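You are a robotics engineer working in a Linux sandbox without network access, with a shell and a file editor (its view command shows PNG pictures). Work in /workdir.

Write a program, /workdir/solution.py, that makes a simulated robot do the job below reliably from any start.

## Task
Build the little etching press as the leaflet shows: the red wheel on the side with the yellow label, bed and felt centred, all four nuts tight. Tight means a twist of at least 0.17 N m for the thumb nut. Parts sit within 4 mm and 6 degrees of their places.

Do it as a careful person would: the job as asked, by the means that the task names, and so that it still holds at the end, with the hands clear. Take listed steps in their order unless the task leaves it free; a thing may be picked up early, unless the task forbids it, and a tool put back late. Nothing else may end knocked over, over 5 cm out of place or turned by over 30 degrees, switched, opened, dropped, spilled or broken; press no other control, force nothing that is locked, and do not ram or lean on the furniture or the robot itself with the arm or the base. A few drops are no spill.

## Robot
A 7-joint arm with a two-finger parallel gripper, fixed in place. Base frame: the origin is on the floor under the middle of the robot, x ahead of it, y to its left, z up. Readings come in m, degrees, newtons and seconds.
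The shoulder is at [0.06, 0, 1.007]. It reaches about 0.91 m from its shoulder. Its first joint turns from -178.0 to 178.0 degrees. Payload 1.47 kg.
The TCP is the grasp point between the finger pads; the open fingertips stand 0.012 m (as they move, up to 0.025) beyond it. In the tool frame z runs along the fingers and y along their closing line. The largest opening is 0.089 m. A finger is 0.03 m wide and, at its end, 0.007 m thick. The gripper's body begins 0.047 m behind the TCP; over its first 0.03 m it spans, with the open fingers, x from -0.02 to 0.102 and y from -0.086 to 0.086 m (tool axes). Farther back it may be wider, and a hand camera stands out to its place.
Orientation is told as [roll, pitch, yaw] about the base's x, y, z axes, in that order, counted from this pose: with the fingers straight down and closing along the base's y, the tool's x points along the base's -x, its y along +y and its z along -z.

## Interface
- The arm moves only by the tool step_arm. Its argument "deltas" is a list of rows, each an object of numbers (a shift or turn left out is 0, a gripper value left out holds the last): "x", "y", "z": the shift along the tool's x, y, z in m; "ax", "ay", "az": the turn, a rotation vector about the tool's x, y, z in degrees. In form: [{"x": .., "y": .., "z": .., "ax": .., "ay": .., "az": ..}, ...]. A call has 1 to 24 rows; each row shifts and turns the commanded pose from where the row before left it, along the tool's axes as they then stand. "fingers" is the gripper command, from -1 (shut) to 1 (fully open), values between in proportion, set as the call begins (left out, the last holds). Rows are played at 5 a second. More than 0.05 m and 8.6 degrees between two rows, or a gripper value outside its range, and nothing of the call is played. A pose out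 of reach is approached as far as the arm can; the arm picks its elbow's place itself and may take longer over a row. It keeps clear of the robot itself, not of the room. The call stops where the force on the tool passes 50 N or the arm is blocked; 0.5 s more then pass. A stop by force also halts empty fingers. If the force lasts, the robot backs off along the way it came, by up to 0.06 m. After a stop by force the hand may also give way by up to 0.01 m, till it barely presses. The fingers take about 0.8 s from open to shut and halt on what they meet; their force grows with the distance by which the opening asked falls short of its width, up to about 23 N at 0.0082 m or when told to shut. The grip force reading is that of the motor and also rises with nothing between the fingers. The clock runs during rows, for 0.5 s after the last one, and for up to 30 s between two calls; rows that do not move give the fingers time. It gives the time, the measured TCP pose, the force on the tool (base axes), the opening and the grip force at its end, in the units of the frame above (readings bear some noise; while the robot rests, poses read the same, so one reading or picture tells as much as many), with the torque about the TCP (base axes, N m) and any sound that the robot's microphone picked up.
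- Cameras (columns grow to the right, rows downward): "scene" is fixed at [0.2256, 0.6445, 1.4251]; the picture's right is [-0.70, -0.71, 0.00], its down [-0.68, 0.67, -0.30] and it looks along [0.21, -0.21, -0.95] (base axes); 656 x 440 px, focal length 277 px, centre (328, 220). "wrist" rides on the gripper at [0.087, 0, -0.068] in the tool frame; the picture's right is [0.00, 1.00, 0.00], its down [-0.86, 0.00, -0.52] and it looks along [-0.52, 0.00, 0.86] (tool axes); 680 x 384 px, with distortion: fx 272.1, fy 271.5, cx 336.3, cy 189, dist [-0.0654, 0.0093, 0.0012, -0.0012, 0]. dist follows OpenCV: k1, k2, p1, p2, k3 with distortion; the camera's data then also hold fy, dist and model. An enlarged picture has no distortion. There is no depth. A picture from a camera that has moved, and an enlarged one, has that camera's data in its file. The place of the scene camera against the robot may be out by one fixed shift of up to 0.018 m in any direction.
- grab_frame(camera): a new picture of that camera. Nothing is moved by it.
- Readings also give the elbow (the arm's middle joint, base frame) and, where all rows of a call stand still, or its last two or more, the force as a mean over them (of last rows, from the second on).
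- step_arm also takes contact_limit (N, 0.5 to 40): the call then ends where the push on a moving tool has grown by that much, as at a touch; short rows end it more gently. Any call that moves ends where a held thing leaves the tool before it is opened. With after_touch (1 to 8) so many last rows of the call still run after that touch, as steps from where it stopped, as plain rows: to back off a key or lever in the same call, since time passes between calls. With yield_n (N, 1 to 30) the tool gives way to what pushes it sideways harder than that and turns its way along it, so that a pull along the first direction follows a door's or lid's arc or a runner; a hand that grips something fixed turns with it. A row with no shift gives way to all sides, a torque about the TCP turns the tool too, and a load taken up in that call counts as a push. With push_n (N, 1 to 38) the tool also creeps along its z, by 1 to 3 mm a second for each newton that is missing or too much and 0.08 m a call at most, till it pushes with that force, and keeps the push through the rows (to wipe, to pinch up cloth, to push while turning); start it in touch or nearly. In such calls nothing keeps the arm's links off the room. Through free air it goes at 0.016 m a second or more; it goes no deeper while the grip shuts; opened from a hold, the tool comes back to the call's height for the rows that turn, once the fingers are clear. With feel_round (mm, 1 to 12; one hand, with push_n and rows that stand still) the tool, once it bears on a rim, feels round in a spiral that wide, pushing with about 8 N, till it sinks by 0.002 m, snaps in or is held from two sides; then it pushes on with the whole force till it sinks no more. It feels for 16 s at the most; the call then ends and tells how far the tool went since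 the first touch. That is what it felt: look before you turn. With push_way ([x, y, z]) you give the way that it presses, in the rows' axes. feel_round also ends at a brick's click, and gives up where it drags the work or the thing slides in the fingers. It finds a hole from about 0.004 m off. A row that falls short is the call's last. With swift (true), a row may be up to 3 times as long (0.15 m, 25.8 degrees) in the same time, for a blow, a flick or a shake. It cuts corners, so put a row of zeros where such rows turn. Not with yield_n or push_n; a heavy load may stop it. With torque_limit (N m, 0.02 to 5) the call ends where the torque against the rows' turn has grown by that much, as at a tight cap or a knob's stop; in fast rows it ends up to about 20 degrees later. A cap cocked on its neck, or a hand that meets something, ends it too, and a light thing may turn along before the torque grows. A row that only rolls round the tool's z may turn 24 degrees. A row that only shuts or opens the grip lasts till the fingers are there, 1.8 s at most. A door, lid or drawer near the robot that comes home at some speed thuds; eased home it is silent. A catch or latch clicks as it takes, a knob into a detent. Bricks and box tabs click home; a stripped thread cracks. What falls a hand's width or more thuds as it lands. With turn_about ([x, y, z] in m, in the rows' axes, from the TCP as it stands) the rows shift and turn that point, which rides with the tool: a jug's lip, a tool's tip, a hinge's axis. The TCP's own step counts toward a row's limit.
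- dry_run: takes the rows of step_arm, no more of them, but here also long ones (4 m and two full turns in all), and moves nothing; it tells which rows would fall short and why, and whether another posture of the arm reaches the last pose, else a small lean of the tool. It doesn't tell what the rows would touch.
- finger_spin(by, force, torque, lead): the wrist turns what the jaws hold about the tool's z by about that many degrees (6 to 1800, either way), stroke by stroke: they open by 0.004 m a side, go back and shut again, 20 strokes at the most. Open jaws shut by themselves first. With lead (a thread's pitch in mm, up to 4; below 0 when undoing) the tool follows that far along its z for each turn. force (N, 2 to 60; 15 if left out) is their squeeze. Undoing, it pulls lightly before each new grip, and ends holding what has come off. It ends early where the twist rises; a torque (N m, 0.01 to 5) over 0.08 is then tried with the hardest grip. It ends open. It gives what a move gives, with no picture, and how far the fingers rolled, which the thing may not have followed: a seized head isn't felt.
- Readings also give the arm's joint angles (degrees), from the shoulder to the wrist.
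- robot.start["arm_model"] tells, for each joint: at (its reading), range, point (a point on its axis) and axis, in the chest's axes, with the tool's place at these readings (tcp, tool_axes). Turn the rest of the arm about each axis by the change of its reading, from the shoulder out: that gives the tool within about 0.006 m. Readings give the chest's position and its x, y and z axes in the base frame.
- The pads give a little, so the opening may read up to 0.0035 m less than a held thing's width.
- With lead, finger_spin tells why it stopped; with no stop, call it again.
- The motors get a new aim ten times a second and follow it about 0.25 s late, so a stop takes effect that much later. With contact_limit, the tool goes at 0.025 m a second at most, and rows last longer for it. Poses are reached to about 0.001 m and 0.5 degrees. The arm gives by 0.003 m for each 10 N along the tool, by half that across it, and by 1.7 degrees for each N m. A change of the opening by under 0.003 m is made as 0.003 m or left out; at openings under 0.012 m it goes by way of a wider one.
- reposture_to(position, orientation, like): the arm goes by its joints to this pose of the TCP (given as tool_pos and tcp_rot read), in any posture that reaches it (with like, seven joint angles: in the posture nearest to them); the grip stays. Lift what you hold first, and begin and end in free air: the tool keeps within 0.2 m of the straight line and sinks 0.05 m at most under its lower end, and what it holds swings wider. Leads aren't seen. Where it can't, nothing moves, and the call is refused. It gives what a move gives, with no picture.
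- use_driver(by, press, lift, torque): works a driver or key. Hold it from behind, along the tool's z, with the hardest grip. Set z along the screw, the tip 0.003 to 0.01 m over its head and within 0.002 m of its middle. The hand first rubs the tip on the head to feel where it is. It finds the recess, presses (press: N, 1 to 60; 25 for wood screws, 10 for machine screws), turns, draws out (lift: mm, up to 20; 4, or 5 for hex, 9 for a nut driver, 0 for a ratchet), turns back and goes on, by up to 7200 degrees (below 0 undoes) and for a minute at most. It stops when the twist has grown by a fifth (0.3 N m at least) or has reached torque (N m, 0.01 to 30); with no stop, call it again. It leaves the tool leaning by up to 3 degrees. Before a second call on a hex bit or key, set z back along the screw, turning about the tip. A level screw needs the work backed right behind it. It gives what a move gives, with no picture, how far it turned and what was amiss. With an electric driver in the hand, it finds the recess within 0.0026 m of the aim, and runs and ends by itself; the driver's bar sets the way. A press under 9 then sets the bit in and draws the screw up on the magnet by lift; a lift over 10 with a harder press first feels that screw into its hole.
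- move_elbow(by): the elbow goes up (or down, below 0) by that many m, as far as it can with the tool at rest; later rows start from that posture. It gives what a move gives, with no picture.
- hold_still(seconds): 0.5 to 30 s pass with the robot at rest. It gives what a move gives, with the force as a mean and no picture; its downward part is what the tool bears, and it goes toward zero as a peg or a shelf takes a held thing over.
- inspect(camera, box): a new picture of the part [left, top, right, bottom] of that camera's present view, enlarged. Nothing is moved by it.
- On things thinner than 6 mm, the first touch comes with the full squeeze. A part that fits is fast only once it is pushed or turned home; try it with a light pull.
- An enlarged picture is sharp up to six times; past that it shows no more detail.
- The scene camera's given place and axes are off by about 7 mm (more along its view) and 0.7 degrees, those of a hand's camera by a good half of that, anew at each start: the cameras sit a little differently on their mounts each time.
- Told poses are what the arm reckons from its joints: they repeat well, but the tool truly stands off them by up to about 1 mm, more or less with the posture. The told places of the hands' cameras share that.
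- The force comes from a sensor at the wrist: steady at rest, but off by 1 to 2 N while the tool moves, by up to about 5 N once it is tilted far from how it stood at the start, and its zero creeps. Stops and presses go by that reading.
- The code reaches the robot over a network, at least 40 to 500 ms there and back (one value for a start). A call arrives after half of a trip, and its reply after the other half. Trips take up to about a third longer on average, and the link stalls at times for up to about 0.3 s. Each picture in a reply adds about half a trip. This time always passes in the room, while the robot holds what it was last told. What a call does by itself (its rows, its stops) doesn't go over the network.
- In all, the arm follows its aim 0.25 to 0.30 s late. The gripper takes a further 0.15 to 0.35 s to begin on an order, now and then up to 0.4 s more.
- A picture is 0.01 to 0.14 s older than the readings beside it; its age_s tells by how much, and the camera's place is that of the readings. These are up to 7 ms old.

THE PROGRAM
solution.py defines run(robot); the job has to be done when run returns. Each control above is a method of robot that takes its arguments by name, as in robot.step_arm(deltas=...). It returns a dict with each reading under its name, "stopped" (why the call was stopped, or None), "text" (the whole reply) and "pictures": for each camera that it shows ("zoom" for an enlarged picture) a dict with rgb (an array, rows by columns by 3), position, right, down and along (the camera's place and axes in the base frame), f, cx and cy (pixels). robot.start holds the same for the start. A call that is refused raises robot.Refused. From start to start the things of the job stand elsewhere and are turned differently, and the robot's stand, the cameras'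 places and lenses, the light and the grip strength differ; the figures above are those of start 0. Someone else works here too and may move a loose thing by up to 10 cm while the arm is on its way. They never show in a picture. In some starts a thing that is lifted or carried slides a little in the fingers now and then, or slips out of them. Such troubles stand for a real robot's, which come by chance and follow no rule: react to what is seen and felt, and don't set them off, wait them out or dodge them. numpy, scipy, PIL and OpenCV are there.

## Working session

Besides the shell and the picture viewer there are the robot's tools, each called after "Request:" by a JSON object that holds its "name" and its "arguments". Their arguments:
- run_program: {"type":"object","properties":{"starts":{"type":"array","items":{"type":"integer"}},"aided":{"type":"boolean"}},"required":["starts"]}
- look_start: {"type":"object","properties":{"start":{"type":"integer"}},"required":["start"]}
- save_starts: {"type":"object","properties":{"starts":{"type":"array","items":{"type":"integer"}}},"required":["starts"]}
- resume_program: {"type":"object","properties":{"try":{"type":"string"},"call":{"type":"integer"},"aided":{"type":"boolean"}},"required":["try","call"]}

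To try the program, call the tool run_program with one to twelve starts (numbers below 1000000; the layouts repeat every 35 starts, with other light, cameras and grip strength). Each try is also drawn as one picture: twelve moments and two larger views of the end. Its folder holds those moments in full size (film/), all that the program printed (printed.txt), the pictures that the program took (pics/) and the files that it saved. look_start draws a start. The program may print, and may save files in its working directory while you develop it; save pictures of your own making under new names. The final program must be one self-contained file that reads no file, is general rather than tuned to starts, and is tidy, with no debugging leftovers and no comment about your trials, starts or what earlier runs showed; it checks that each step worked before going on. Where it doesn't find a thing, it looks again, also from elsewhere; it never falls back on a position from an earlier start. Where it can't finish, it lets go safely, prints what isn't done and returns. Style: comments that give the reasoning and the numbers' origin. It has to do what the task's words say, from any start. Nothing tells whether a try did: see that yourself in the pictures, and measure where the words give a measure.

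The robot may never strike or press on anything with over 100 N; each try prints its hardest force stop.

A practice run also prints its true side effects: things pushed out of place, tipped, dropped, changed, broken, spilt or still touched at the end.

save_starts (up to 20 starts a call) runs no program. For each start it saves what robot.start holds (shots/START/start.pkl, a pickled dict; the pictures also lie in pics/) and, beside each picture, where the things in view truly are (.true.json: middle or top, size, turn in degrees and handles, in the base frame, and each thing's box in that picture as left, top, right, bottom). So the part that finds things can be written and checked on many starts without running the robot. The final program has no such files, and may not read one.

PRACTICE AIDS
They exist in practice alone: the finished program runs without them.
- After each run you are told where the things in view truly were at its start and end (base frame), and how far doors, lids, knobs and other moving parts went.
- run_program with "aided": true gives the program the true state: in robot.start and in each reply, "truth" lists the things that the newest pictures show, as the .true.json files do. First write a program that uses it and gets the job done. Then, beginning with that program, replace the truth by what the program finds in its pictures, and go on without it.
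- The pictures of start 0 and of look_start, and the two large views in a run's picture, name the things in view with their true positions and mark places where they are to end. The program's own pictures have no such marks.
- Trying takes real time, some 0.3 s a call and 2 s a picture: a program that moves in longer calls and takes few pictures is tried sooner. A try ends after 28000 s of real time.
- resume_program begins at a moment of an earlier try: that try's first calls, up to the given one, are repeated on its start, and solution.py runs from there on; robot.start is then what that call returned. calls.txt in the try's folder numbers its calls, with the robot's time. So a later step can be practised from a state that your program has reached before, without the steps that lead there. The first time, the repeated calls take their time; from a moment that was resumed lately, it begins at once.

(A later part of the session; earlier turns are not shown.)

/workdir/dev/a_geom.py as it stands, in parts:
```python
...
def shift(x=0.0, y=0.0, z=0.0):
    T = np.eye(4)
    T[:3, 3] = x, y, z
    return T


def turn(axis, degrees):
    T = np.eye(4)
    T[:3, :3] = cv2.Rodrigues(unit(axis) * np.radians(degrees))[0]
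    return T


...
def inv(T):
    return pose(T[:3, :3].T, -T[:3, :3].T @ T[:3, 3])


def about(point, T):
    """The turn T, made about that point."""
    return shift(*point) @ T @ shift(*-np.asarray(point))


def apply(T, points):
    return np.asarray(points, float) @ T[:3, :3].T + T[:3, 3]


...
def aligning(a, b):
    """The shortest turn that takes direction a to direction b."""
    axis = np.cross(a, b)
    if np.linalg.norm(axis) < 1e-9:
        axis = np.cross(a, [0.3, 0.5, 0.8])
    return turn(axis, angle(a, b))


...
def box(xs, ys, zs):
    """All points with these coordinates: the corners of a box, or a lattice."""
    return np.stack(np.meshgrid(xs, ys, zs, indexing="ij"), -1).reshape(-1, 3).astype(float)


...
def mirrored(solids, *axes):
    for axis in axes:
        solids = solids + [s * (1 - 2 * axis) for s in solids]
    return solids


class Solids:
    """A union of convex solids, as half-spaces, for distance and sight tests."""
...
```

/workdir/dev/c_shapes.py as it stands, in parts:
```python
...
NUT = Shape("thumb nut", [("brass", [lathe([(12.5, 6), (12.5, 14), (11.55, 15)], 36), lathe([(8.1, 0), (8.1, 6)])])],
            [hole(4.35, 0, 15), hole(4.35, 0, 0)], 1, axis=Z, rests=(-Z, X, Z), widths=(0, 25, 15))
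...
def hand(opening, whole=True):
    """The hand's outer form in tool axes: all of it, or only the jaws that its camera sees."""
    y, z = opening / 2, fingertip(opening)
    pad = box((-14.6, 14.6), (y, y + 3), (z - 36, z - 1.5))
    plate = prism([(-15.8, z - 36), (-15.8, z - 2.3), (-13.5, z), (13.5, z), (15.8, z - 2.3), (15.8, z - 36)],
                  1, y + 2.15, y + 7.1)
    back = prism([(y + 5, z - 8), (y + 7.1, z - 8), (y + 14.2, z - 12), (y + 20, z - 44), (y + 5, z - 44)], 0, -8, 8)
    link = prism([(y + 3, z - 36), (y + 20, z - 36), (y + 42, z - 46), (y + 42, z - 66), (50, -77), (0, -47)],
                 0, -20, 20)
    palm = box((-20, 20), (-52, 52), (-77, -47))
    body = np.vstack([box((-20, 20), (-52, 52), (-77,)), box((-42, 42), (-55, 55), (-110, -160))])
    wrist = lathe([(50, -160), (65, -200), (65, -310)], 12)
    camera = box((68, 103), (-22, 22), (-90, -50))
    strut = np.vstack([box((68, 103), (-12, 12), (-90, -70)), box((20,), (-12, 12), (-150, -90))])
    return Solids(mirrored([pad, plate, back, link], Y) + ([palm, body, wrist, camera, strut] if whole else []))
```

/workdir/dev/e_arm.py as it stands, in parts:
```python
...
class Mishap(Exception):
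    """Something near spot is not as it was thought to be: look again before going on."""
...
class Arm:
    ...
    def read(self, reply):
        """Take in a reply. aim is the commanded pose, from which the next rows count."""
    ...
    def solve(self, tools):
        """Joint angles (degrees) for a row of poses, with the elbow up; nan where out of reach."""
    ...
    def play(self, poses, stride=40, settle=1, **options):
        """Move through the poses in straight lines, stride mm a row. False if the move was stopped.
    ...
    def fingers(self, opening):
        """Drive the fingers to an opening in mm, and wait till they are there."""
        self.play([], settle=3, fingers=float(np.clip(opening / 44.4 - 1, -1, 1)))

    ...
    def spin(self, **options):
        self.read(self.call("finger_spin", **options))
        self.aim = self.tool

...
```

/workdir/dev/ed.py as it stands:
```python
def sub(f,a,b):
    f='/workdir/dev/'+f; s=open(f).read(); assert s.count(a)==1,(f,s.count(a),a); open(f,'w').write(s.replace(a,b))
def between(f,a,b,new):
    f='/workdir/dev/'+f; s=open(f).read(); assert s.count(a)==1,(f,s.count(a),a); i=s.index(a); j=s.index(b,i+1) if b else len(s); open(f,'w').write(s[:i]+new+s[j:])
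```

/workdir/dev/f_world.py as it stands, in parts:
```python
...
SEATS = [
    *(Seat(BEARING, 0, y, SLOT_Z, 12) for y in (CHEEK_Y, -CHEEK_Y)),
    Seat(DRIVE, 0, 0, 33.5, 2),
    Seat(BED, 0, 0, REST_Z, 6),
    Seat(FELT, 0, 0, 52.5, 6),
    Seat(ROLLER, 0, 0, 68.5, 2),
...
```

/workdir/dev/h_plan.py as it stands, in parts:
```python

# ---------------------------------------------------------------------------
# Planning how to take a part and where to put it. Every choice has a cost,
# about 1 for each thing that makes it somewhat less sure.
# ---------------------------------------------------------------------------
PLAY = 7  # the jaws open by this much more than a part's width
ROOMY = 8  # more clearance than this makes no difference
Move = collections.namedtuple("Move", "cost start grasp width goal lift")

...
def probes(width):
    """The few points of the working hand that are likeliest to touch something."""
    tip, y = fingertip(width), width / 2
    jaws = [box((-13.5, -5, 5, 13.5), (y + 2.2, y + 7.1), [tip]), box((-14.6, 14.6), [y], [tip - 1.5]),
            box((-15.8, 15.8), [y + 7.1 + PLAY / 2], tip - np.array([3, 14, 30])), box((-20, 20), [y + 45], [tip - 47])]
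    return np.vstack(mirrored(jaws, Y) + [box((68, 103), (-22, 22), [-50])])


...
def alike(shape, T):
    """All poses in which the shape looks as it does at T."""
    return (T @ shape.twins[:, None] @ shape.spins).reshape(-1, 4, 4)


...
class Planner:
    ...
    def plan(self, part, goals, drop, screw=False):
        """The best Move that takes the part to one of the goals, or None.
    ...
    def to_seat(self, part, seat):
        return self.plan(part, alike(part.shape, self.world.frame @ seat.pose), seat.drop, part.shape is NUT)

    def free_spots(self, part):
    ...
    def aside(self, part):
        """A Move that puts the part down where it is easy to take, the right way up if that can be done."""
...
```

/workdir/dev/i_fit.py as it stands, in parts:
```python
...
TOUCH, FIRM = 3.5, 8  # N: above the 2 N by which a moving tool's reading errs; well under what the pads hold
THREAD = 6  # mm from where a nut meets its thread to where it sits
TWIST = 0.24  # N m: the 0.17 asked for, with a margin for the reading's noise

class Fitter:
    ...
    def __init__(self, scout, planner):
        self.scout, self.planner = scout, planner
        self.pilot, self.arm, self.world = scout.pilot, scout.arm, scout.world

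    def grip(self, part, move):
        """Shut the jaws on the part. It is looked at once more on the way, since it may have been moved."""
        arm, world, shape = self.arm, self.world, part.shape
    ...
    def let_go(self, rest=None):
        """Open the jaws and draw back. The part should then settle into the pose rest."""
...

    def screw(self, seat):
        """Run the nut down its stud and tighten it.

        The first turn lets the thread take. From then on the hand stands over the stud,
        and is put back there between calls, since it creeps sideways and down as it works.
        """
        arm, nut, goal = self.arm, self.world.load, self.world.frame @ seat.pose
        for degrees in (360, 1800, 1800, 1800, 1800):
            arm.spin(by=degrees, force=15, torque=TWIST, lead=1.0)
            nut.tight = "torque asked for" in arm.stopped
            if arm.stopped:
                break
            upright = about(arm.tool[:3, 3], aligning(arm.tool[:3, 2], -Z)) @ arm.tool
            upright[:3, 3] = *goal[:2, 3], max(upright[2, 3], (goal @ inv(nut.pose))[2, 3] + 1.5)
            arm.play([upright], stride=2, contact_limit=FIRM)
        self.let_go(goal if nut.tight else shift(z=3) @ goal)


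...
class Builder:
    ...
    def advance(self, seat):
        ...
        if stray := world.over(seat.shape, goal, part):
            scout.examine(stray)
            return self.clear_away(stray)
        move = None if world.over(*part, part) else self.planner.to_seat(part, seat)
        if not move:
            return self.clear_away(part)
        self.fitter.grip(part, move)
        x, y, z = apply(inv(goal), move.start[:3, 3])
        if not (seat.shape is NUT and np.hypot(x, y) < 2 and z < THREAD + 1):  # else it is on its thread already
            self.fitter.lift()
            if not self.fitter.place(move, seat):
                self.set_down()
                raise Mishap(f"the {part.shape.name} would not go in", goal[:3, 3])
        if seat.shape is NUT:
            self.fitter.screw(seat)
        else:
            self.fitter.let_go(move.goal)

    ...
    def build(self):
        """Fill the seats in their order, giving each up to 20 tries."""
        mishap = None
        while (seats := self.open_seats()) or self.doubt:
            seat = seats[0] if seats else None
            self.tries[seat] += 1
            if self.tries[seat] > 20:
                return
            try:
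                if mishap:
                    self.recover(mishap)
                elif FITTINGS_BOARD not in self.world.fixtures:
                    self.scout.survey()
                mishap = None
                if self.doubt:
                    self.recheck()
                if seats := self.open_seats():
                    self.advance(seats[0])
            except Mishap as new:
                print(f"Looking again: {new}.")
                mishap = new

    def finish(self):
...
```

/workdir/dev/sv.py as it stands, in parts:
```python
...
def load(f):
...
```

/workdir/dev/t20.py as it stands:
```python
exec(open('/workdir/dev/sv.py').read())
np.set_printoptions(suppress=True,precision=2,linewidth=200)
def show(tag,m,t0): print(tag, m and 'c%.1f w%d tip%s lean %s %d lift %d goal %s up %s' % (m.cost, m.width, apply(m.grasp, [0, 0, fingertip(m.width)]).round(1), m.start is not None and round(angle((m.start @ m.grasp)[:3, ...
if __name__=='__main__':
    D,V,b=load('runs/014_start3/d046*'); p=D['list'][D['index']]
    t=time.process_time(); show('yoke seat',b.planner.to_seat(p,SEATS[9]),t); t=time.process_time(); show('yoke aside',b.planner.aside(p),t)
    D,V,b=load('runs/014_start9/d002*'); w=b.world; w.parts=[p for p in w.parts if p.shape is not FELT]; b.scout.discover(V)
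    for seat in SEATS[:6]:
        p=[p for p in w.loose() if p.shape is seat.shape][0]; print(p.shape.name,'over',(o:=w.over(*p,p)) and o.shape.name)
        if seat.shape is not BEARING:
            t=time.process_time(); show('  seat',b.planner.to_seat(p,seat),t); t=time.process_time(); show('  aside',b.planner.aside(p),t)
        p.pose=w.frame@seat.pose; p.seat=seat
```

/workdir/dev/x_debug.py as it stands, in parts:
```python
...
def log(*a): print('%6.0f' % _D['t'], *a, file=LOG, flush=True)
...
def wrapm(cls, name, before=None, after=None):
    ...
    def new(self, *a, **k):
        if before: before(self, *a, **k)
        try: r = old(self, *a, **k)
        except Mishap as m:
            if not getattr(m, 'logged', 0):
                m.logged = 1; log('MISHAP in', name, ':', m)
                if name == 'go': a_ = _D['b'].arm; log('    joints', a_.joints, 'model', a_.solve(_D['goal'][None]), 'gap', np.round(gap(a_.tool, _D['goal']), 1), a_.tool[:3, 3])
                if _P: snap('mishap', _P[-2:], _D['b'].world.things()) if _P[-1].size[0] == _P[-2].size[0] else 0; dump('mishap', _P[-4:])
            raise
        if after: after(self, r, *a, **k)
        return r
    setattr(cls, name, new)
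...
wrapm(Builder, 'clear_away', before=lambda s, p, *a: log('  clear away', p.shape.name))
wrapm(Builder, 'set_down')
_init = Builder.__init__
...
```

View /workdir/m.png

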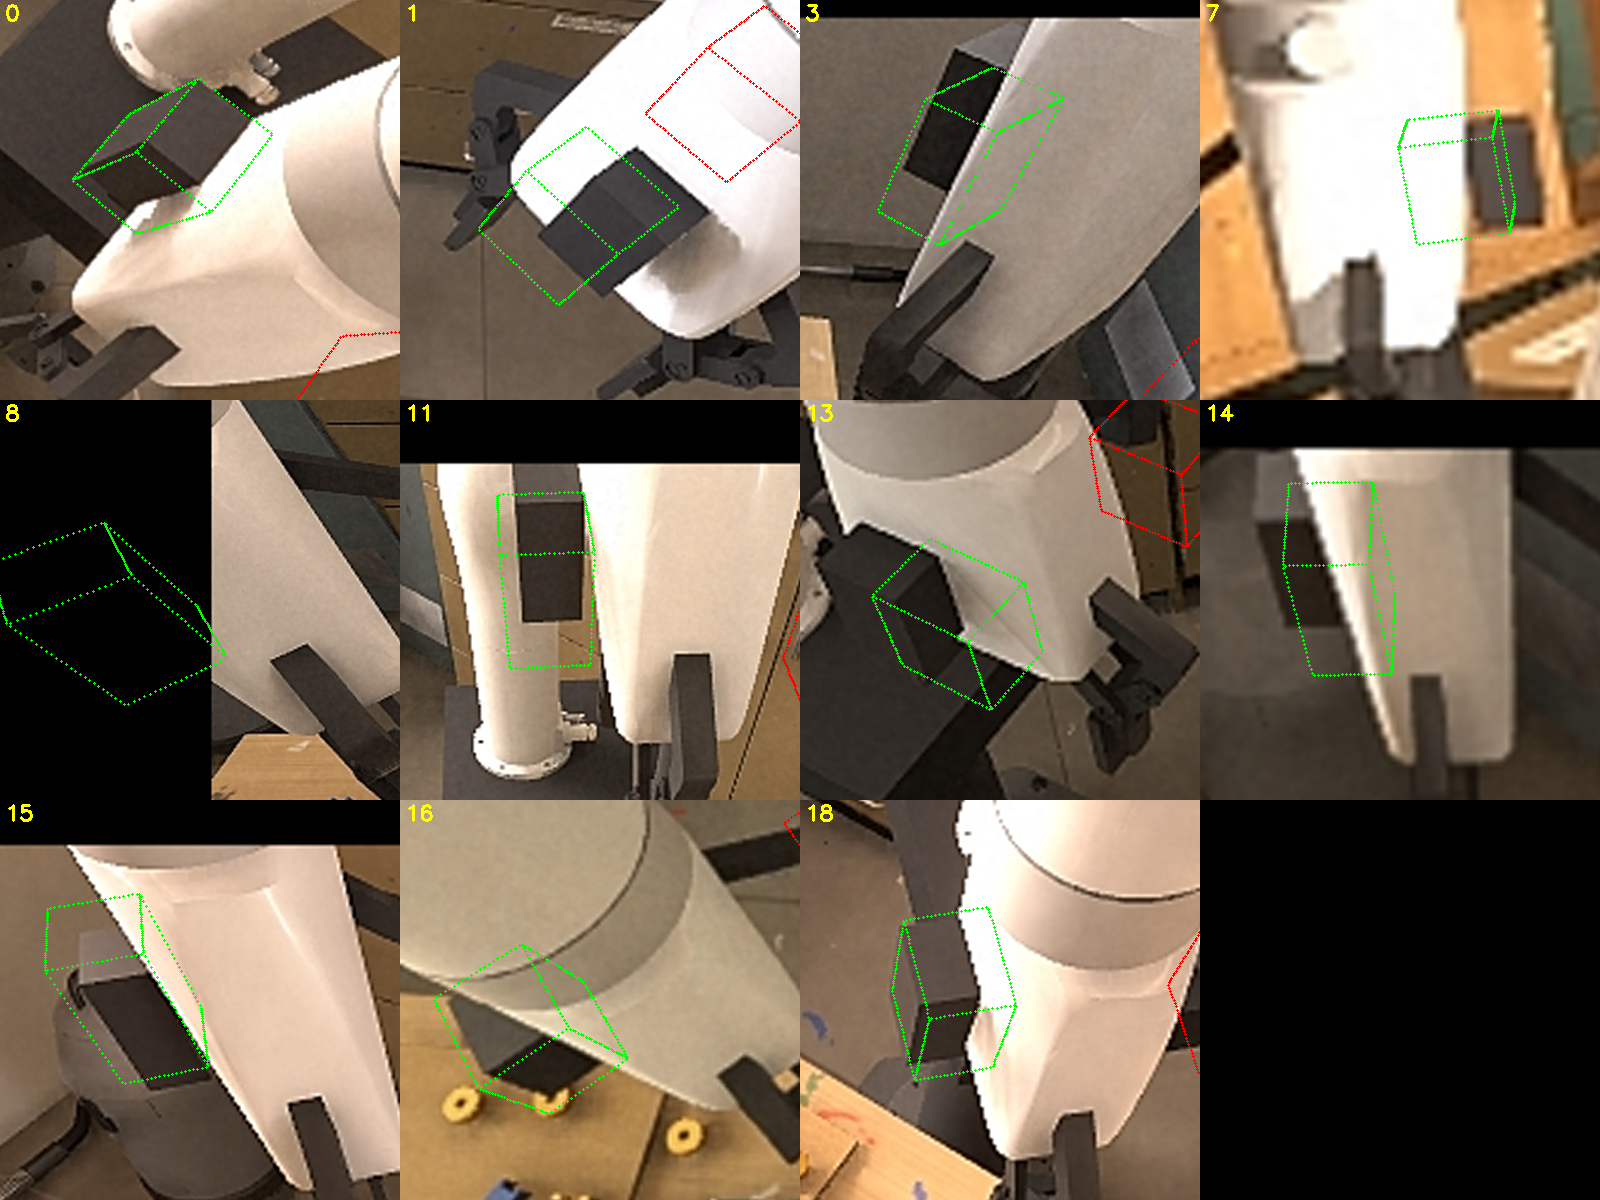

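```bash
cd /workdir && for s in 2 4 5 7 9; do echo "# $s"; grep -E "  spin|lowered|seat 1[0-3]" runs/016_start$s/log.txt | sed -n '/seat 10/,$p' | cut -c1-330 | sed 's/The fingers rolled//' | head -24; done | cut -c1-260 | head -90
```

```text
# 2
  1205 == seat 10 thumb nut 1 cpu 227
  1248   lowered, left 0.2
  1278    spin 360  F[ 26.9  37.5 139.1] up[-0.  0. -1.] yaw -14.7 [ 32.2   4.6  30.6 127.7  -3.   48.5  56.1] ['fingers rolled: 360.0']
  1342    spin 1800  F[ 27.1  38.  135.8] up[ 0.02  0.   -1.  ] yaw -115.0 [ 37.9   4.2  25.1 128.7  -3.3  46.8 156.8] ['fingers rolled: 1000.0']
  1413    spin 1800 the twist at the wrist rose to the torque asked for F[ 27.   37.3 132.7] up[-0.02  0.   -1.  ] yaw 12.1 [ 32.5   5.6  30.1 127.5  -2.8  48.2  28.9] ['fingers rolled: 825.0']
  1417 == seat 10 thumb nut 2 cpu 229
  1429 == seat 11 thumb nut 1 cpu 231
  1474   lowered, left -0.6
  1504    spin 360  F[-27.4 -37.1 136.5] up[-0.01  0.01 -1.  ] yaw -0.0 [ 27.6 -13.4  30.7 145.1  10.1  47.3  27.2] ['fingers rolled: 360.0']
  1569    spin 1800  F[-27.6 -36.7 133.5] up[ 0.01 -0.01 -1.  ] yaw -150.2 [  5.9 -19.   52.9 145.4  19.6  47.7 170.6] ['fingers rolled: 1050.0']
  1649    spin 1800 the twist at the wrist rose to the torque asked for F[-27.1 -36.6 131.6] up[-0.01 -0.01 -1.  ] yaw 39.1 [ 32.8 -11.9  25.9 145.3   7.2  46.1  -9.3] ['fingers rolled: 748.0']
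  1653 == seat 11 thumb nut 2 cpu 233
  1665 == seat 12 thumb nut 1 cpu 235
  1720   lowered, left 0.0
  1748    spin 360  F[ 27.4 -36.6 136.1] up[ 0.01 -0.   -1.  ] yaw -0.1 [ 28.9  -3.9  25.6 137.1   2.   46.1  29.6] ['fingers rolled: 360.0']
  1814    spin 1800  F[ 26.8 -36.8 133. ] up[ 0.01 -0.01 -1.  ] yaw -120.0 [ 22.2  -3.7  32.4 137.2   2.   45.8 149.7] ['fingers rolled: 1020.0']
  1884    spin 1800 the twist at the wrist rose to the torque asked for F[ 27.4 -36.8 131. ] up[-0.01  0.   -1.  ] yaw 24.6 [ 26.9  -2.8  27.3 136.7   2.2  46.1   4.6] ['fingers rolled: 799.0']
  1892 == seat 12 thumb nut 2 cpu 237
  1903 == seat 13 thumb nut 1 cpu 238
  1968   lowered, left -0.6
  1996    spin 360  F[-26.   37.2 136.6] up[ 0.    0.01 -1.  ] yaw 0.4 [ 40.2  -3.5  26.7 136.6   2.6  46.3  41.1] ['fingers rolled: 360.0']
  2061    spin 1800  F[-26.8  37.5 133.1] up[ 0.01 -0.   -1.  ] yaw -110.4 [ 29.7  -3.7  37.6 137.    2.3  45.5 152.6] ['fingers rolled: 1010.0']
  2134    spin 1800  F[-26.2  36.9 131.1] up[ 0.    0.01 -1.  ] yaw -14.8 [ 32.1  -3.2  34.8 137.1   2.8  45.2  56.2] ['fingers rolled: 855.0']
  2148    spin 1800 the twist at the wrist rose to the torque asked for F[-27.4  37.3 133.7] up[-0.    0.01 -1.  ] yaw -20.7 [ 31.9  -3.4  35.1 136.6   3.2  46.2  61.9] ['fingers rolled: 2.0']
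# 4
   970 == seat 10 thumb nut 1 cpu 186
  1018   lowered, left 0.5
  1037    spin 360  F[ 26.8  36.4 136.1] up[ 0.    0.01 -1.  ] yaw 4.7 [ 64.4  20.8 -10.3 105.6   4.2  53.7  98.4] ['fingers rolled: 360.0']
  1102    spin 1800  F[ 27.2  36.7 133.4] up[ 0.01  0.01 -1.  ] yaw -55.2 [ 59.2  20.7  -4.4 106.    1.   52.9 160.5] ['fingers rolled: 960.0']
  1174    spin 1800 the twist at the wrist rose to the torque asked for F[ 27.3  36.8 130.2] up[-0.  0. -1.] yaw 43.5 [ 43.5  21.6  12.8 105.8  -5.7  53.1  66.1] ['fingers rolled: 848.0']
  1178 == seat 10 thumb nut 2 cpu 188
  1189 == seat 11 thumb nut 1 cpu 190
  1232   lowered, left -0.4
  1252    spin 360  F[-27.2 -37.1 136.7] up[ 0.  0. -1.] yaw -0.2 [ 50.9  12.   13.1 118.   -3.8  50.3 117.1] ['fingers rolled: 360.0']
  1316    spin 1800  F[-27.1 -37.6 135.5] up[ 0.01  0.01 -1.  ] yaw -41.2 [ 51.3  11.8  12.8 118.6  -4.5  49.5 158.8] ['fingers rolled: 940.0']
  1388    spin 1800 the twist at the wrist rose to the torque asked for F[-27.2 -37.4 133.5] up[-0.  0. -1.] yaw 21.8 [ 44.5  12.7  19.6 118.1  -5.5  50.   96.2] ['fingers rolled: 848.0']
  1392 == seat 11 thumb nut 2 cpu 192
  1404 == seat 12 thumb nut 1 cpu 193
  1445   lowered, left -0.4
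  1466    spin 360  F[ 26.8 -37.8 136.2] up[ 0. -0. -1.] yaw -0.1 [ 42.1   8.7  15.8 122.4  -3.2  49.4 110.4] ['fingers rolled: 360.0']
  1528    spin 1800  F[ 26.2 -36.8 134.3] up[ 0.    0.01 -1.  ] yaw -40.3 [ 42.7   8.7  15.2 122.9  -3.4  48.4 150.7] ['fingers rolled: 940.0']
  1600    spin 1800 the twist at the wrist rose to the torque asked for F[ 26.8 -37.1 133.4] up[-0.01  0.   -1.  ] yaw 20.1 [ 37.2   9.   20.6 123.   -3.9  48.3  90.6] ['fingers rolled: 848.0']
  1607 == seat 12 thumb nut 2 cpu 195
  1619 == seat 13 thumb nut 1 cpu 197
  1670   lowered, left -0.3
  1689    spin 360  F[-27.5  37.2 136.7] up[-0.    0.01 -1.  ] yaw -0.6 [ 55.1  23.5   6.  101.4  -3.   54.7 113.7] ['fingers rolled: 360.0']
  1754    spin 1800  F[-27.3  37.5 134.7] up[ 0.    0.01 -1.  ] yaw -51.4 [ 61.7  23.5  -1.5 101.6   0.3  54.3 162.3] ['fingers rolled: 950.0']
  1825    spin 1800 the twist at the wrist rose to the torque asked for F[-26.5  37.5 134. ] up[-0.02  0.   -1.  ] yaw 25.2 [ 50.5  24.   10.8 101.4  -4.2  54.6  88.2] ['fingers rolled: 848.0']
  1832 == seat 13 thumb nut 2 cpu 199
# 5
  1117 == seat 10 thumb nut 1 cpu 185
  1164   lowered, left 0.3
  1184    spin 360  F[ 27.1  36.6 136.8] up[ 0. -0. -1.] yaw 3.2 [ 71.8  21.8 -17.  104.8   7.6  54.7  97.7] ['fingers rolled: 360.0']
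  1250    spin 1800  F[ 27.9  36.5 133.8] up[-0.01 -0.   -1.  ] yaw -86.5 [ 96.5  28.9 -46.5 104.3  25.4  57.7 175.3] ['fingers rolled: 990.0']
  1322    spin 1800 the twist at the wrist rose to the torque asked for F[ 27.5  36.2 131.8] up[ 0.  0. -1.] yaw 28.7 [ 71.1  21.9 -16.1 105.6   7.3  53.4  72.5] ['fingers rolled: 824.0']
  1326 == seat 10 thumb nut 2 cpu 187
  1339 == seat 11 thumb nut 1 cpu 189
  1388   lowered, left 0.4
  1408    spin 360  F[-26.2 -37.4 137.1] up[ 0. -0. -1.] yaw -0.2 [ 64.7  12.1   0.2 117.5   0.   50.7 114.7] ['fingers rolled: 360.0']
  1470    spin 1800  F[-26.4 -37.6 135.4] up[-0.    0.01 -1.  ] yaw -40.4 [ 55.2  12.1  10.2 118.2  -2.9  49.7 157. ] ['fingers rolled: 940.0']
  1540    spin 1800 the twist at the wrist rose to the torque asked for F[-26.9 -37.2 133.9] up[ 0.   -0.01 -1.  ] yaw 32.4 [ 45.8  13.6  20.1 116.9  -5.8  51.4  86.3] ['fingers rolled: 849.0']
  1545 == seat 11 thumb nut 2 cpu 191
  1559 == seat 12 thumb nut 1 cpu 193
  1610   lowered, left 0.6
  1631    spin 360  F[ 27.5 -37.5 137.3] up[-0. -0. -1.] yaw -0.4 [ 43.2   8.8  16.3 122.3  -3.2  49.2 111.4] ['fingers rolled: 360.0']
  1694    spin 1800  F[ 27.6 -37.5 134.9] up[ 0.01 -0.   -1.  ] yaw -40.5 [ 44.1   9.2  15.5 122.1  -3.6  49.4 151.7] ['fingers rolled: 940.0']
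  1766    spin 1800 the twist at the wrist rose to the torque asked for F[ 27.7 -37.4 133.6] up[-0.  0. -1.] yaw 32.0 [ 37.8   9.3  21.8 122.8  -4.6  48.3  79.9] ['fingers rolled: 849.0']
  1770 == seat 12 thumb nut 2 cpu 195
  1783 == seat 13 thumb nut 1 cpu 197
  1834   lowered, left 0.6
  1854    spin 360  F[-26.   36.8 136.4] up[-0.   -0.01 -1.  ] yaw 0.2 [ 57.4  24.3   5.  100.   -2.1  56.2 112.5] ['fingers rolled: 360.0']
  1917    spin 1800  F[-26.6  37.1 134.3] up[ 0.   -0.01 -1.  ] yaw -50.1 [ 62.9  24.6  -1.3  99.8   0.9  56.1 160.8] ['fingers rolled: 950.0']
  1987    spin 1800 the twist at the wrist rose to the torque asked for F[-26.   37.1 130.7] up[ 0.01  0.   -1.  ] yaw 38.4 [ 51.2  25.   12.4 100.7  -6.8  55.   77.5] ['fingers rolled: 850.0']
  1991 == seat 13 thumb nut 2 cpu 198
# 7
   834 == seat 10 thumb nut 1 cpu 191
   881   lowered, left 0.4
   900    spin 360  F[ 26.7  37.  136.5] up[ 0. -0. -1.] yaw -0.0 [ 83.3  28.6 -33.5  99.   18.1  58.1  86.4] ['fingers rolled: 360.0']
   963    spin 1800  F[ 27.   37.9 134.5] up[-0.   -0.01 -1.  ] yaw -82.7 [ 68.5  26.  -16.   98.9   8.6  56.7 175.1] ['fingers rolled: 990.0']
  1033    spin 1800 the twist at the wrist rose to the torque asked for F[ 27.5  37.4 133.1] up[ 0.01  0.   -1.  ] yaw 24.5 [48.2 25.   7.8 99.8 -4.3 55.5 76.3] ['fingers rolled: 831.0']
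  1036 == seat 10 thumb nut 2 cpu 194
  1048 == seat 11 thumb nut 1 cpu 195
  1088   lowered, left 0.4
  1108    spin 360  F[-27.2 -36.6 137.4] up[-0. -0. -1.] yaw 0.2 [ 51.4  13.8  11.2 115.4  -3.2  51.1 107.3] ['fingers rolled: 360.0']
  1170    spin 1800  F[-26.8 -36.6 136.3] up[-0.01 -0.01 -1.  ] yaw -50.4 [ 53.1  14.1   9.3 115.   -2.   51.5 156.9] ['fingers rolled: 950.0']
  1241    spin 1800 the twist at the wrist rose to the torque asked for F[-26.8 -36.6 134.9] up[ 0.01  0.01 -1.  ] yaw 32.0 [ 44.1  14.3  19.2 115.9  -7.   50.5  78.5] ['fingers rolled: 851.0']
  1244 == seat 11 thumb nut 2 cpu 197
  1256 == seat 12 thumb nut 1 cpu 199
  1299   lowered, left 0.5
```

```bash
cd /workdir && grep -h "  spin" runs/*/log.txt | sed -E 's/^ *[0-9]+ +spin //; s/F\[.*//' | sort | uniq -c; grep -h -B6 -A6 "spin.*force" runs/*/log.txt | cut -c1-240 | head -30; grep -n -A12 "seat 10" runs/014_start6/log.txt | cut -c1-240 | head -50
```

```text
     68 1800  
      1 1800 the force on the tool passed its limit at 50 N (the readings are from after the stop); the commanded pose is now the measured one 
     57 1800 the twist at the wrist rose to the torque asked for 
     60 360  
      1 360 the grip shut on nothing 
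      1 360 the twist at the wrist rose to the torque asked for 
     16 90 the twist at the wrist rose to the torque asked for 
  2148    spin 1800  F[ 27.2 -36.9 130.1] up[-0.   -0.01 -1.  ] yaw 73.6 [ 39.3   1.1  34.1 133.2  -0.6  45.4 148.5] ['fingers rolled: 960.0']
  2157 == seat 12 thumb nut 3 cpu 205
  2170   examine thumb nut 0.77 moved [-0.3 -0.2 -3.2] F[ 27.  -37.2 100.8] up[-0.  0.  1.] yaw -50.7 err [-0.4  0.4 -0.1] true tilt 0 yaw -91.0 frame [0.12 0.03 0.  ] 0.31 pic 52
  2170   plan thumb nut 24 c1.6 w25 tip[0.  0.  3.5] lean 0 0 lift 0
  2186   grip 24.9 off [0.04 0.18 0.13] F [ 0.8 -2.2 -0.1] j [ 50.2   1.5  23.3 132.6  -0.5  46.2  44.1]
  2228    spin 360  F[ 25.5 -38.3 128.4] up[ 0.  0. -1.] yaw -121.8 [ 42.5   2.2  31.1 132.   -1.6  46.4 -15.5] ['fingers rolled: 360.0']
  2262    spin 1800 the force on the tool passed its limit at 50 N (the readings are from after the stop); the commanded pose is now the measured one F[ 24.7 -37.5 127.3] up[ 0.05 -0.02 -1.  ] yaw 34.6 [148.   13.6 -77.6 129.9  20.7  50.9 1
  2267 == seat 12 thumb nut 4 cpu 208
  2279   examine thumb nut 0.71 moved [-0.1  0.2 -2.9] F[ 26.8 -37.2 101.1] up[-0.  0.  1.] yaw -95.2 err [-0.5  0.5  0.1] true tilt 0 yaw -93.0 frame [ 0.03 -0.16 -0.  ] 0.28 pic 53
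  2279   plan thumb nut 24 c1.6 w25 tip[0.  0.  3.5] lean 0 0 lift 0
  2296   grip 24.3 off [0.37 0.28 0.01] F [-0.7  0.1 -0.7] j [105.4   1.5 -32.  132.7   0.9  45.9  33.2]
  2326    spin 360 the twist at the wrist rose to the torque asked for F[ 26.5 -38.  129.4] up[ 0.01  0.   -1.  ] yaw 96.7 [ 83.2   1.6  -9.7 132.3   0.5  46.4 124.2] ['fingers rolled: 266.0']
  2334 == seat 12 thumb nut 5 cpu 210
119:   864 == seat 10 thumb nut 1 cpu 150
120-   878   examine thumb nut 0.76 moved [-0.3  0.5 -0.3] F[119.1 -56.6  11.9] up[-1.    0.07 -0.  ] yaw 45.8 err [-0.4 -0.2 -0.3] true tilt 90 yaw 41.0 frame [0. 0. 0.] 0.00 pic 37
121-   878   plan thumb nut 24 None
122-   878   clear away thumb nut
123-   878   plan thumb nut 60 None
124-   878   plan thumb nut 60 None
125-   878   plan thumb nut 60 None
126-   878   plan thumb nut 12 c2.1 w25 tip[9.  0.  7.8] lean 0 0 lift 0
127-   911   grip 24.0 off [-0.25  0.04 -0.31] F [ 0.  -0.4 -0.5] j [ 83.8  26.3 -41.7 127.4  30.   36.3  68.9]
128-   918   in hand [ 0.02 -0.05  0.23] [0.   0.85 0.01] 0.73 err [-0.6 -0.6 -1.2] true tilt 90 yaw 149.0 goal [0. 0. 0.] pic 38
129-   923      play 1.5 stopped in row 6: the force on the tool changed by as much a F [ 0.2 -0.5 -0.9] M [ 0.06  0.04 -0.01] F[319.  -54.2  19.9] up[ 0.25 -0.97 -0.  ] yaw 88.6
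130-   923   lowered, left -0.6
131:   930 == seat 10 thumb nut 2 cpu 160
132-   942   examine thumb nut 0.69 moved [ 0.2  0.2 -0.3] F[ 221.5 -104.4    8. ] up[-0. -0.  1.] yaw -106.9 err [-0.1  0.2  0.2] true tilt 0 yaw 84.0 frame [0. 0. 0.] 0.00 pic 39
133-   942   plan thumb nut 24 c1.7 w25 tip[0. 0. 5.] lean 0 0 lift 0
134-   962   grip 24.9 off [ 0.21  0.01 -0.72] F [ 0.2 -0.1 -0.5] j [  49.5   15.4  -22.   134.4   10.8   31.9 -123.1]
135-   965      play None stopped in row 5: the held thing left the tool; the commande F [ 0.3 -0.6 -1.2] M [ 0.08  0.04 -0.01] F[ 216.5 -101.5   65.1] up[-0. -0.  1.] yaw 6.7
136-   965 MISHAP in check_load : the thumb nut slipped from the jaws
137-   985     update thumb nut 0.68 [457. 202. 755.] up [-0. -0.  1.]
138-   985     missing [] pic 41
139:   985 == seat 10 thumb nut 3 cpu 168
140-  1002   examine thumb nut 0.70 moved [0.1 0.3 0.2] F[ 220.8 -101.1    7.9] up[-0. -0.  1.] yaw -30.1 err [-0.2  0.2  0.1] true tilt 0 yaw 87.0 frame [0. 0. 0.] 0.00 pic 42
141-  1002   plan thumb nut 24 c1.7 w25 tip[0. 0. 5.] lean 0 0 lift 0
142-  1022   grip 24.9 off [-0.27  0.57  0.28] F [ 0.  -0.4 -0.6] j [  37.9   15.   -10.5  134.     5.2   31.1 -115.6]
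143-  1029   in hand [-0.01 -0.02 -0.43] [-0.07  0.32 -0.  ] 0.54 err [-0.3 -0.  -0.5] true tilt 1 yaw 88.0 goal [0.17 0.24 0.  ] pic 43
144-  1034      play 1.5 stopped in row 6: the force on the tool changed by as much a F [ 0.2 -0.6 -0.8] M [ 0.11  0.04 -0.01] F[ 27.3  37.8 108.1] up[0.01 0.   1.  ] yaw -0.1
145-  1035      play None  F [ 0.2 -0.6 -0.9] M [ 0.1   0.04 -0.03] F[ 27.3  37.8 108.1] up[0.01 0.   1.  ] yaw -0.1
146-  1036      play None  F [-0.2 -1.2  1.7] M [ 0.12  0.04 -0.03] F[ 27.3  37.8 108.1] up[0.01 0.   1.  ] yaw -0.1
147-  1038      play None  F [-0.9 -1.7  3.3] M [ 0.07  0.05 -0.03] F[ 27.3  37.8 108.1] up[0.01 0.   1.  ] yaw -0.1
148-  1039      play None  F [ 0.3 -0.4  4.1] M [ 0.05  0.06 -0.03] F[ 27.3  37.7 108.1] up[ 0.01 -0.    1.  ] yaw -0.1
149-  1041      play None  F [-0.3 -1.3  5.5] M [ 0.08  0.03 -0.03] F[ 27.3  37.7 108. ] up[ 0.01 -0.    1.  ] yaw -0.1
150-  1042      play None  F [-0.3 -1.1  5.5] M [ 0.09  0.01 -0.03] F[ 27.3  37.7 108. ] up[ 0.01 -0.    1.  ] yaw -0.1
151-  1044      play None  F [-0.8 -1.8  7. ] M [ 0.06  0.03 -0.04] F[ 27.3  37.7 108. ] up[ 0.01 -0.    1.  ] yaw -0.1
--
158:  1205 == seat 10 thumb nut 4 cpu 171
159-  1216   examine thumb nut 0.83 moved [ 0.2 -0.1  0.3] F[ 26.9  37.  101.3] up[-0. -0.  1.] yaw 0.5 err [-0.3 -0.4 -0.4] true tilt 0 yaw 67.0 frame [0.21 0.2  0.01] -0.16 pic 44
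160-  1216 == seat 11 thumb nut 1 cpu 172
161-  1229   examine thumb nut 0.79 moved [ 0.3  0.1 -0.1] F[ 266.8 -107.6    8.1] up[-0. -0.  1.] yaw -66.4 err [-0.4  0.1  0.4] true tilt 0 yaw -40.0 frame [0. 0. 0.] 0.00 pic 45
162-  1229   plan thumb nut 24 c1.6 w25 tip[0. 0. 5.] lean 0 0 lift 0
163-  1248   grip 24.3 off [0.27 0.29 0.03] F [ 0.6 -0.3 -0.4] j [ 15.9  16.3   5.2 131.7  -3.1  32.2 -39.7]
164-  1257   in hand [ 0.01 -0.03  0.27] [-0.17 -0.06 -0.  ] 0.55 err [-0.8 -0.1 -0.5] true tilt 0 yaw 32.0 goal [ 0.14 -0.14  0.  ] pic 46
165-  1262      play 1.5 stopped in row 6: the force on the tool changed by as much a F [ 2.1  1.1 -3.8] M [ 0.07  0.02 -0.01] F[-26.4 -36.6 107.2] up[-0.   -0.01  1.  ] yaw 0.1
166-  1262   lowered, left 0.2
167-  1284    spin 360 the grip shut on nothing F[-25.5 -39.1 137.6] up[ 0.  0. -1.] yaw 130.2 [ 35.   11.9  23.8 118.9  -6.5  50.2 -23. ] ['fingers rolled: 230.0']
168-  1287 == seat 11 thumb nut 2 cpu 174
169-  1298 MISHAP in examine : the thumb nut is not where it was
170-  1313     update thumb nut 0.57 [291. 425. 751.] up [-0.87  0.5   0.  ]
```

```bash
cd /workdir && grep -h "MISHAP" runs/01[2-6]*/log.txt | sed -E 's/^ *[0-9]+ //; s/row [0-9]+//' | cut -c1-110 | sort | uniq -c | sort -rn | head -40; grep -A1 "fell short" runs/01[2-6]*/log.txt | cut -c1-260 | head -20
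```

```text
      9 MISHAP in clear_away : no way was found to take the thumb nut
      8 MISHAP in grip : the fingers met something beside the thumb nut
      7 MISHAP in advance : a pressure block is missing
      5 MISHAP in clear_away : no way was found to take the yoke bar
      4 MISHAP in grip : the fingers met something beside the drive roller
      4 MISHAP in go : the arm fell short of a pose
      3 MISHAP in play : step_arm was refused ( steps farther than a row can; nothing moved)
      3 MISHAP in close_views : the yoke bar lies out of reach
      3 MISHAP in check_load : the yoke bar slipped from the jaws
      3 MISHAP in check_load : the thumb nut slipped from the jaws
      2 MISHAP in check_load : the pressure block slipped from the jaws
      2 MISHAP in check_load : the bearing slipped from the jaws
      1 MISHAP in grip : the jaws did not get the pressure block
      1 MISHAP in grip : the jaws did not get the bearing
      1 MISHAP in examine : the thumb nut is not where it was
      1 MISHAP in examine : the frame has moved
      1 MISHAP in examine : the felt is not where it was
      1 MISHAP in clear_away : no way was found to take the felt
      1 MISHAP in check_load : the bed slipped from the jaws
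      1 MISHAP in advance : what was taken for the yoke bar may be something else
      1 MISHAP in advance : what was taken for the thumb nut may be something else
      1 MISHAP in advance : what was taken for the drive roller may be something else
      1 MISHAP in advance : a thumb nut is missing
      1 MISHAP in advance : a drive roller is missing
runs/014_start1/log.txt:   721 MISHAP in go : the arm fell short of a pose
runs/014_start1/log.txt-   734     missing [] pic 36
--
runs/014_start1/log.txt:   745 MISHAP in go : the arm fell short of a pose
runs/014_start1/log.txt-   758     missing [] pic 40
--
runs/014_start9/log.txt:   543 MISHAP in go : the arm fell short of a pose
runs/014_start9/log.txt:   562 MISHAP in go : the arm fell short of a pose
runs/014_start9/log.txt-   582     update drive roller 0.42 [171. 584. 778.] up [-0.26  0.15  0.95]
```

```bash
cd /workdir && cat dev/ed.py && python3 - <<'EOF'
exec(open('dev/ed.py').read())
sub('dev/c_shapes.py','''    return Solids(mirrored([pad, plate, back, link], Y) + ([palm, body, wrist, camera, strut] if whole else []))''',
'''    socket = box((-60, -20), (-19, 19), (-120, -77))  # the dark box opposite the camera
    return Solids(mirrored([pad, plate, back, link], Y) + ([palm, body, wrist, camera, strut, socket] if whole else []))''')
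sub('dev/h_plan.py','''[box((68, 103), (-22, 22), [-50])])''','''[box((68, 103), (-22, 22), [-50]), box((-60, -40), (-19, 0, 19), [-77])])''')
sub('dev/h_plan.py','''        return self.plan(part, alike(part.shape, self.world.frame @ seat.pose), seat.drop, part.shape is NUT)
''','''        """The Move that puts the part in its seat. A nut gets there with the wrist wound back."""
        move = self.plan(part, alike(part.shape, self.world.frame @ seat.pose), seat.drop, part.shape is NUT)
        if move and part.shape is NUT:
            roll = self.arm.solve((move.goal @ move.grasp)[None])[0, 6]
            move = move._replace(goal=move.goal @ turn(Z, roll - WOUND_BACK))
        return move
''')
sub('dev/h_plan.py','''Move = collections''','''WOUND_BACK = -60  # the last joint's angle from which a long stroke on a nut stays clear of its stop at 178
Move = collections''')
between('dev/i_fit.py','    def screw(self, seat):','''

# ---------------------------------------------------------------------------
# The job''','''    def wind_back(self, goal):
        """Put the open jaws back over the nut's stud, since they creep as they work, and roll them back."""
        arm = self.arm
        tool = about(arm.tool[:3, 3], aligning(arm.tool[:3, 2], -Z)) @ arm.tool
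        tool[:3, 3] = *goal[:2, 3], max(tool[2, 3], (goal @ inv(self.world.load.pose))[2, 3] + 1.5)
        rolls = np.linspace(0, WOUND_BACK - arm.joints[6], 4)
        arm.play([tool @ turn(Z, roll) for roll in rolls], stride=2, contact_limit=FIRM)

    def screw(self, seat, threaded):
        """Run the nut down its stud and tighten it.

        One turn lets the thread take; five more, which need two calls, bring the nut down.
        A light grip may slide round a nut that sits, so the hardest is used toward the end.
        """
        arm, nut, goal = self.arm, self.world.load, self.world.frame @ seat.pose
        self.screwings[seat] += 1
        twist = TWISTS[self.screwings[seat] > 3]
        if threaded:
            arm.fingers(nut.width + PLAY)
        else:
            arm.spin(by=360, force=15, torque=twist, lead=1.0)
        for force in (60 if threaded else 15, 60, 60):
            if not arm.stopped:
                self.wind_back(goal)
                arm.spin(by=1800, force=force, torque=twist, lead=1.0)
        nut.tight = "rose to the torque asked for" in arm.stopped
        self.let_go(goal if nut.tight else shift(z=3) @ goal)
''')
sub('dev/i_fit.py','''TWIST = 0.24  # N m: the 0.17 asked for, with a margin for the reading's noise''','''TWISTS = 0.24, 0.19  # N m: the 0.17 asked for with a wide margin; and with a small one, for pads that slide''')
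sub('dev/i_fit.py','''        self.pilot, self.arm, self.world = scout.pilot, scout.arm, scout.world

    def grip''','''        self.pilot, self.arm, self.world = scout.pilot, scout.arm, scout.world
        self.screwings = collections.Counter()

    def grip''')
sub('dev/i_fit.py','''        if not (seat.shape is NUT and np.hypot(x, y) < 2 and z < THREAD + 1):  # else it is on its thread already
''','''        threaded = seat.shape is NUT and np.hypot(x, y) < 2 and z < THREAD + 1
        if not threaded:
''')
sub('dev/i_fit.py','self.fitter.screw(seat)','self.fitter.screw(seat, threaded)')
sub('dev/i_fit.py','''            except Mishap as new:
                print(f"Looking again: {new}.")
                mishap = new
''','''            except Exception as error:  # a sum that fails on an odd picture is a reason to look again, too
                mishap = error if isinstance(error, Mishap) else Mishap(repr(error))
                print(f"Looking again: {mishap}.")
''')
sub('dev/x_debug.py','''            raise
        if after:''','''            raise
        except Exception as m:
            if not getattr(m, 'logged', 0): m.logged = 1; log('Error', traceback.format_exc())
            raise
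        if after:''')
sub('dev/x_debug.py','''wrapm(Builder, 'set_down')''','''wrapm(Builder, 'set_down'); wrapm(Builder, 'recover'); wrapm(Builder, 'recheck'); wrapm(Scout, 'survey')''')
EOF
sed -n '/def wind_back/,/^class Builder/p' dev/i_fit.py; cat > dev/t24.py <<'EOF'
exec(open('/workdir/dev/t20.py').read().split("if __name__")[0])
D,V,b=load('runs/016_start8/d058*'); p=D['list'][D['index']]
t=time.process_time(); show('seat',b.planner.to_seat(p,SEATS[13]),t); t=time.process_time(); m=b.planner.aside(p); show('aside',m,t)
if m: print(inv(b.world.frame)@m.start@m.grasp, apply(inv(b.world.frame),p.middle))
EOF
python3 dev/t24.py; cat dev/t10.py | head -30
```

```text
def sub(f,a,b):
    f='/workdir/dev/'+f; s=open(f).read(); assert s.count(a)==1,(f,s.count(a),a); open(f,'w').write(s.replace(a,b))
def between(f,a,b,new):
    f='/workdir/dev/'+f; s=open(f).read(); assert s.count(a)==1,(f,s.count(a),a); i=s.index(a); j=s.index(b,i+1) if b else len(s); open(f,'w').write(s[:i]+new+s[j:])
seat None 0.2s
aside c5.5 w25 tip[ 4.   0.  11.4] lean 23 45 lift 4 goal [491. 164. 752.] up [-0.32  0.19  0.93] 1.6s
[[ -0.24   0.97  -0.1  -41.32]
 [  0.89   0.26   0.37 125.58]
 [  0.38   0.    -0.92  30.96]
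 [  0.     0.     0.     1.  ]] [-44.8  138.69  11.59]
exec(open('/workdir/dev/sv.py').read())
np.set_printoptions(suppress=True,precision=1,linewidth=200)
P=pickle.load(open('dev/poses.pkl','rb')); G=pickle.load(open('dev/big.pkl','rb'))
N={'drive roller':DRIVE,'press bed':BED,'felt pad':FELT,'top roller':ROLLER,'brass bearing':BEARING,'pressure block':BLOCK,'yoke bar':YOKE,'thumb nut':NUT}
class R: start=pickle.load(open('shots/0/start.pkl','rb'))
for sh in N.values():
    t0=time.time(); g=grasps(sh); print(sh.name,len(g[0]),g[2].min().round(2),round(time.time()-t0,1))
def desc(m):
    a,b=m.start@m.grasp,m.goal@m.grasp
    return 'c%.1f w%d tip%s lean %d %d lift %d'%(m.cost,m.width,apply(m.grasp,[0,0,fingertip(m.width)]),angle(a[:3,2],-Z),angle(b[:3,2],-Z),m.lift)
for s in map(int,sys.argv[1:]):
    arm=Arm(R); w=World(); pl=Planner(arm,w)
    for sh,T in zip((FRAME,LEAFLET,ROLLER_BOARD,FITTINGS_BOARD),G[s]): w.fixtures[sh]=Thing(sh,T)
    w.bench=w.frame[2,3]; w.parts=[Thing(N[n],T) for n,T in P[s] if n in N]
    for p in w.parts:
        T=levelled(p.shape,p.pose)
        if gap(T,p.pose)[1]<4: p.pose=T
    for seat in SEATS:
        part=[p for p in w.loose() if p.shape is seat.shape][0]; t0=time.time()
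        o=w.over(part.shape,part.pose,part)
        if o: print('   under',o.shape.name)
        for k in range(3):
            m=pl.to_seat(part,seat)
            if m: break
            m=pl.aside(part); print('   aside',m and desc(m),round(time.time()-t0,1))
            if not m: break
            part.pose=levelled(part.shape,m.goal); part.pose[2,3]-=apply(part.pose,part.shape.corners)[:,2].min()-apply(m.goal,part.shape.corners)[:,2].min()
        print(s,part.shape.name,m and desc(m),round(time.time()-t0,1),flush=True)
        part.pose=w.frame@seat.pose; part.seat=seatTraceback (most recent call last):
  File "<stdin>", line 2, in <module>
  File "<string>", line 2, in sub
FileNotFoundError: [Errno 2] No such file or directory: '/workdir/dev/dev/c_shapes.py'
```

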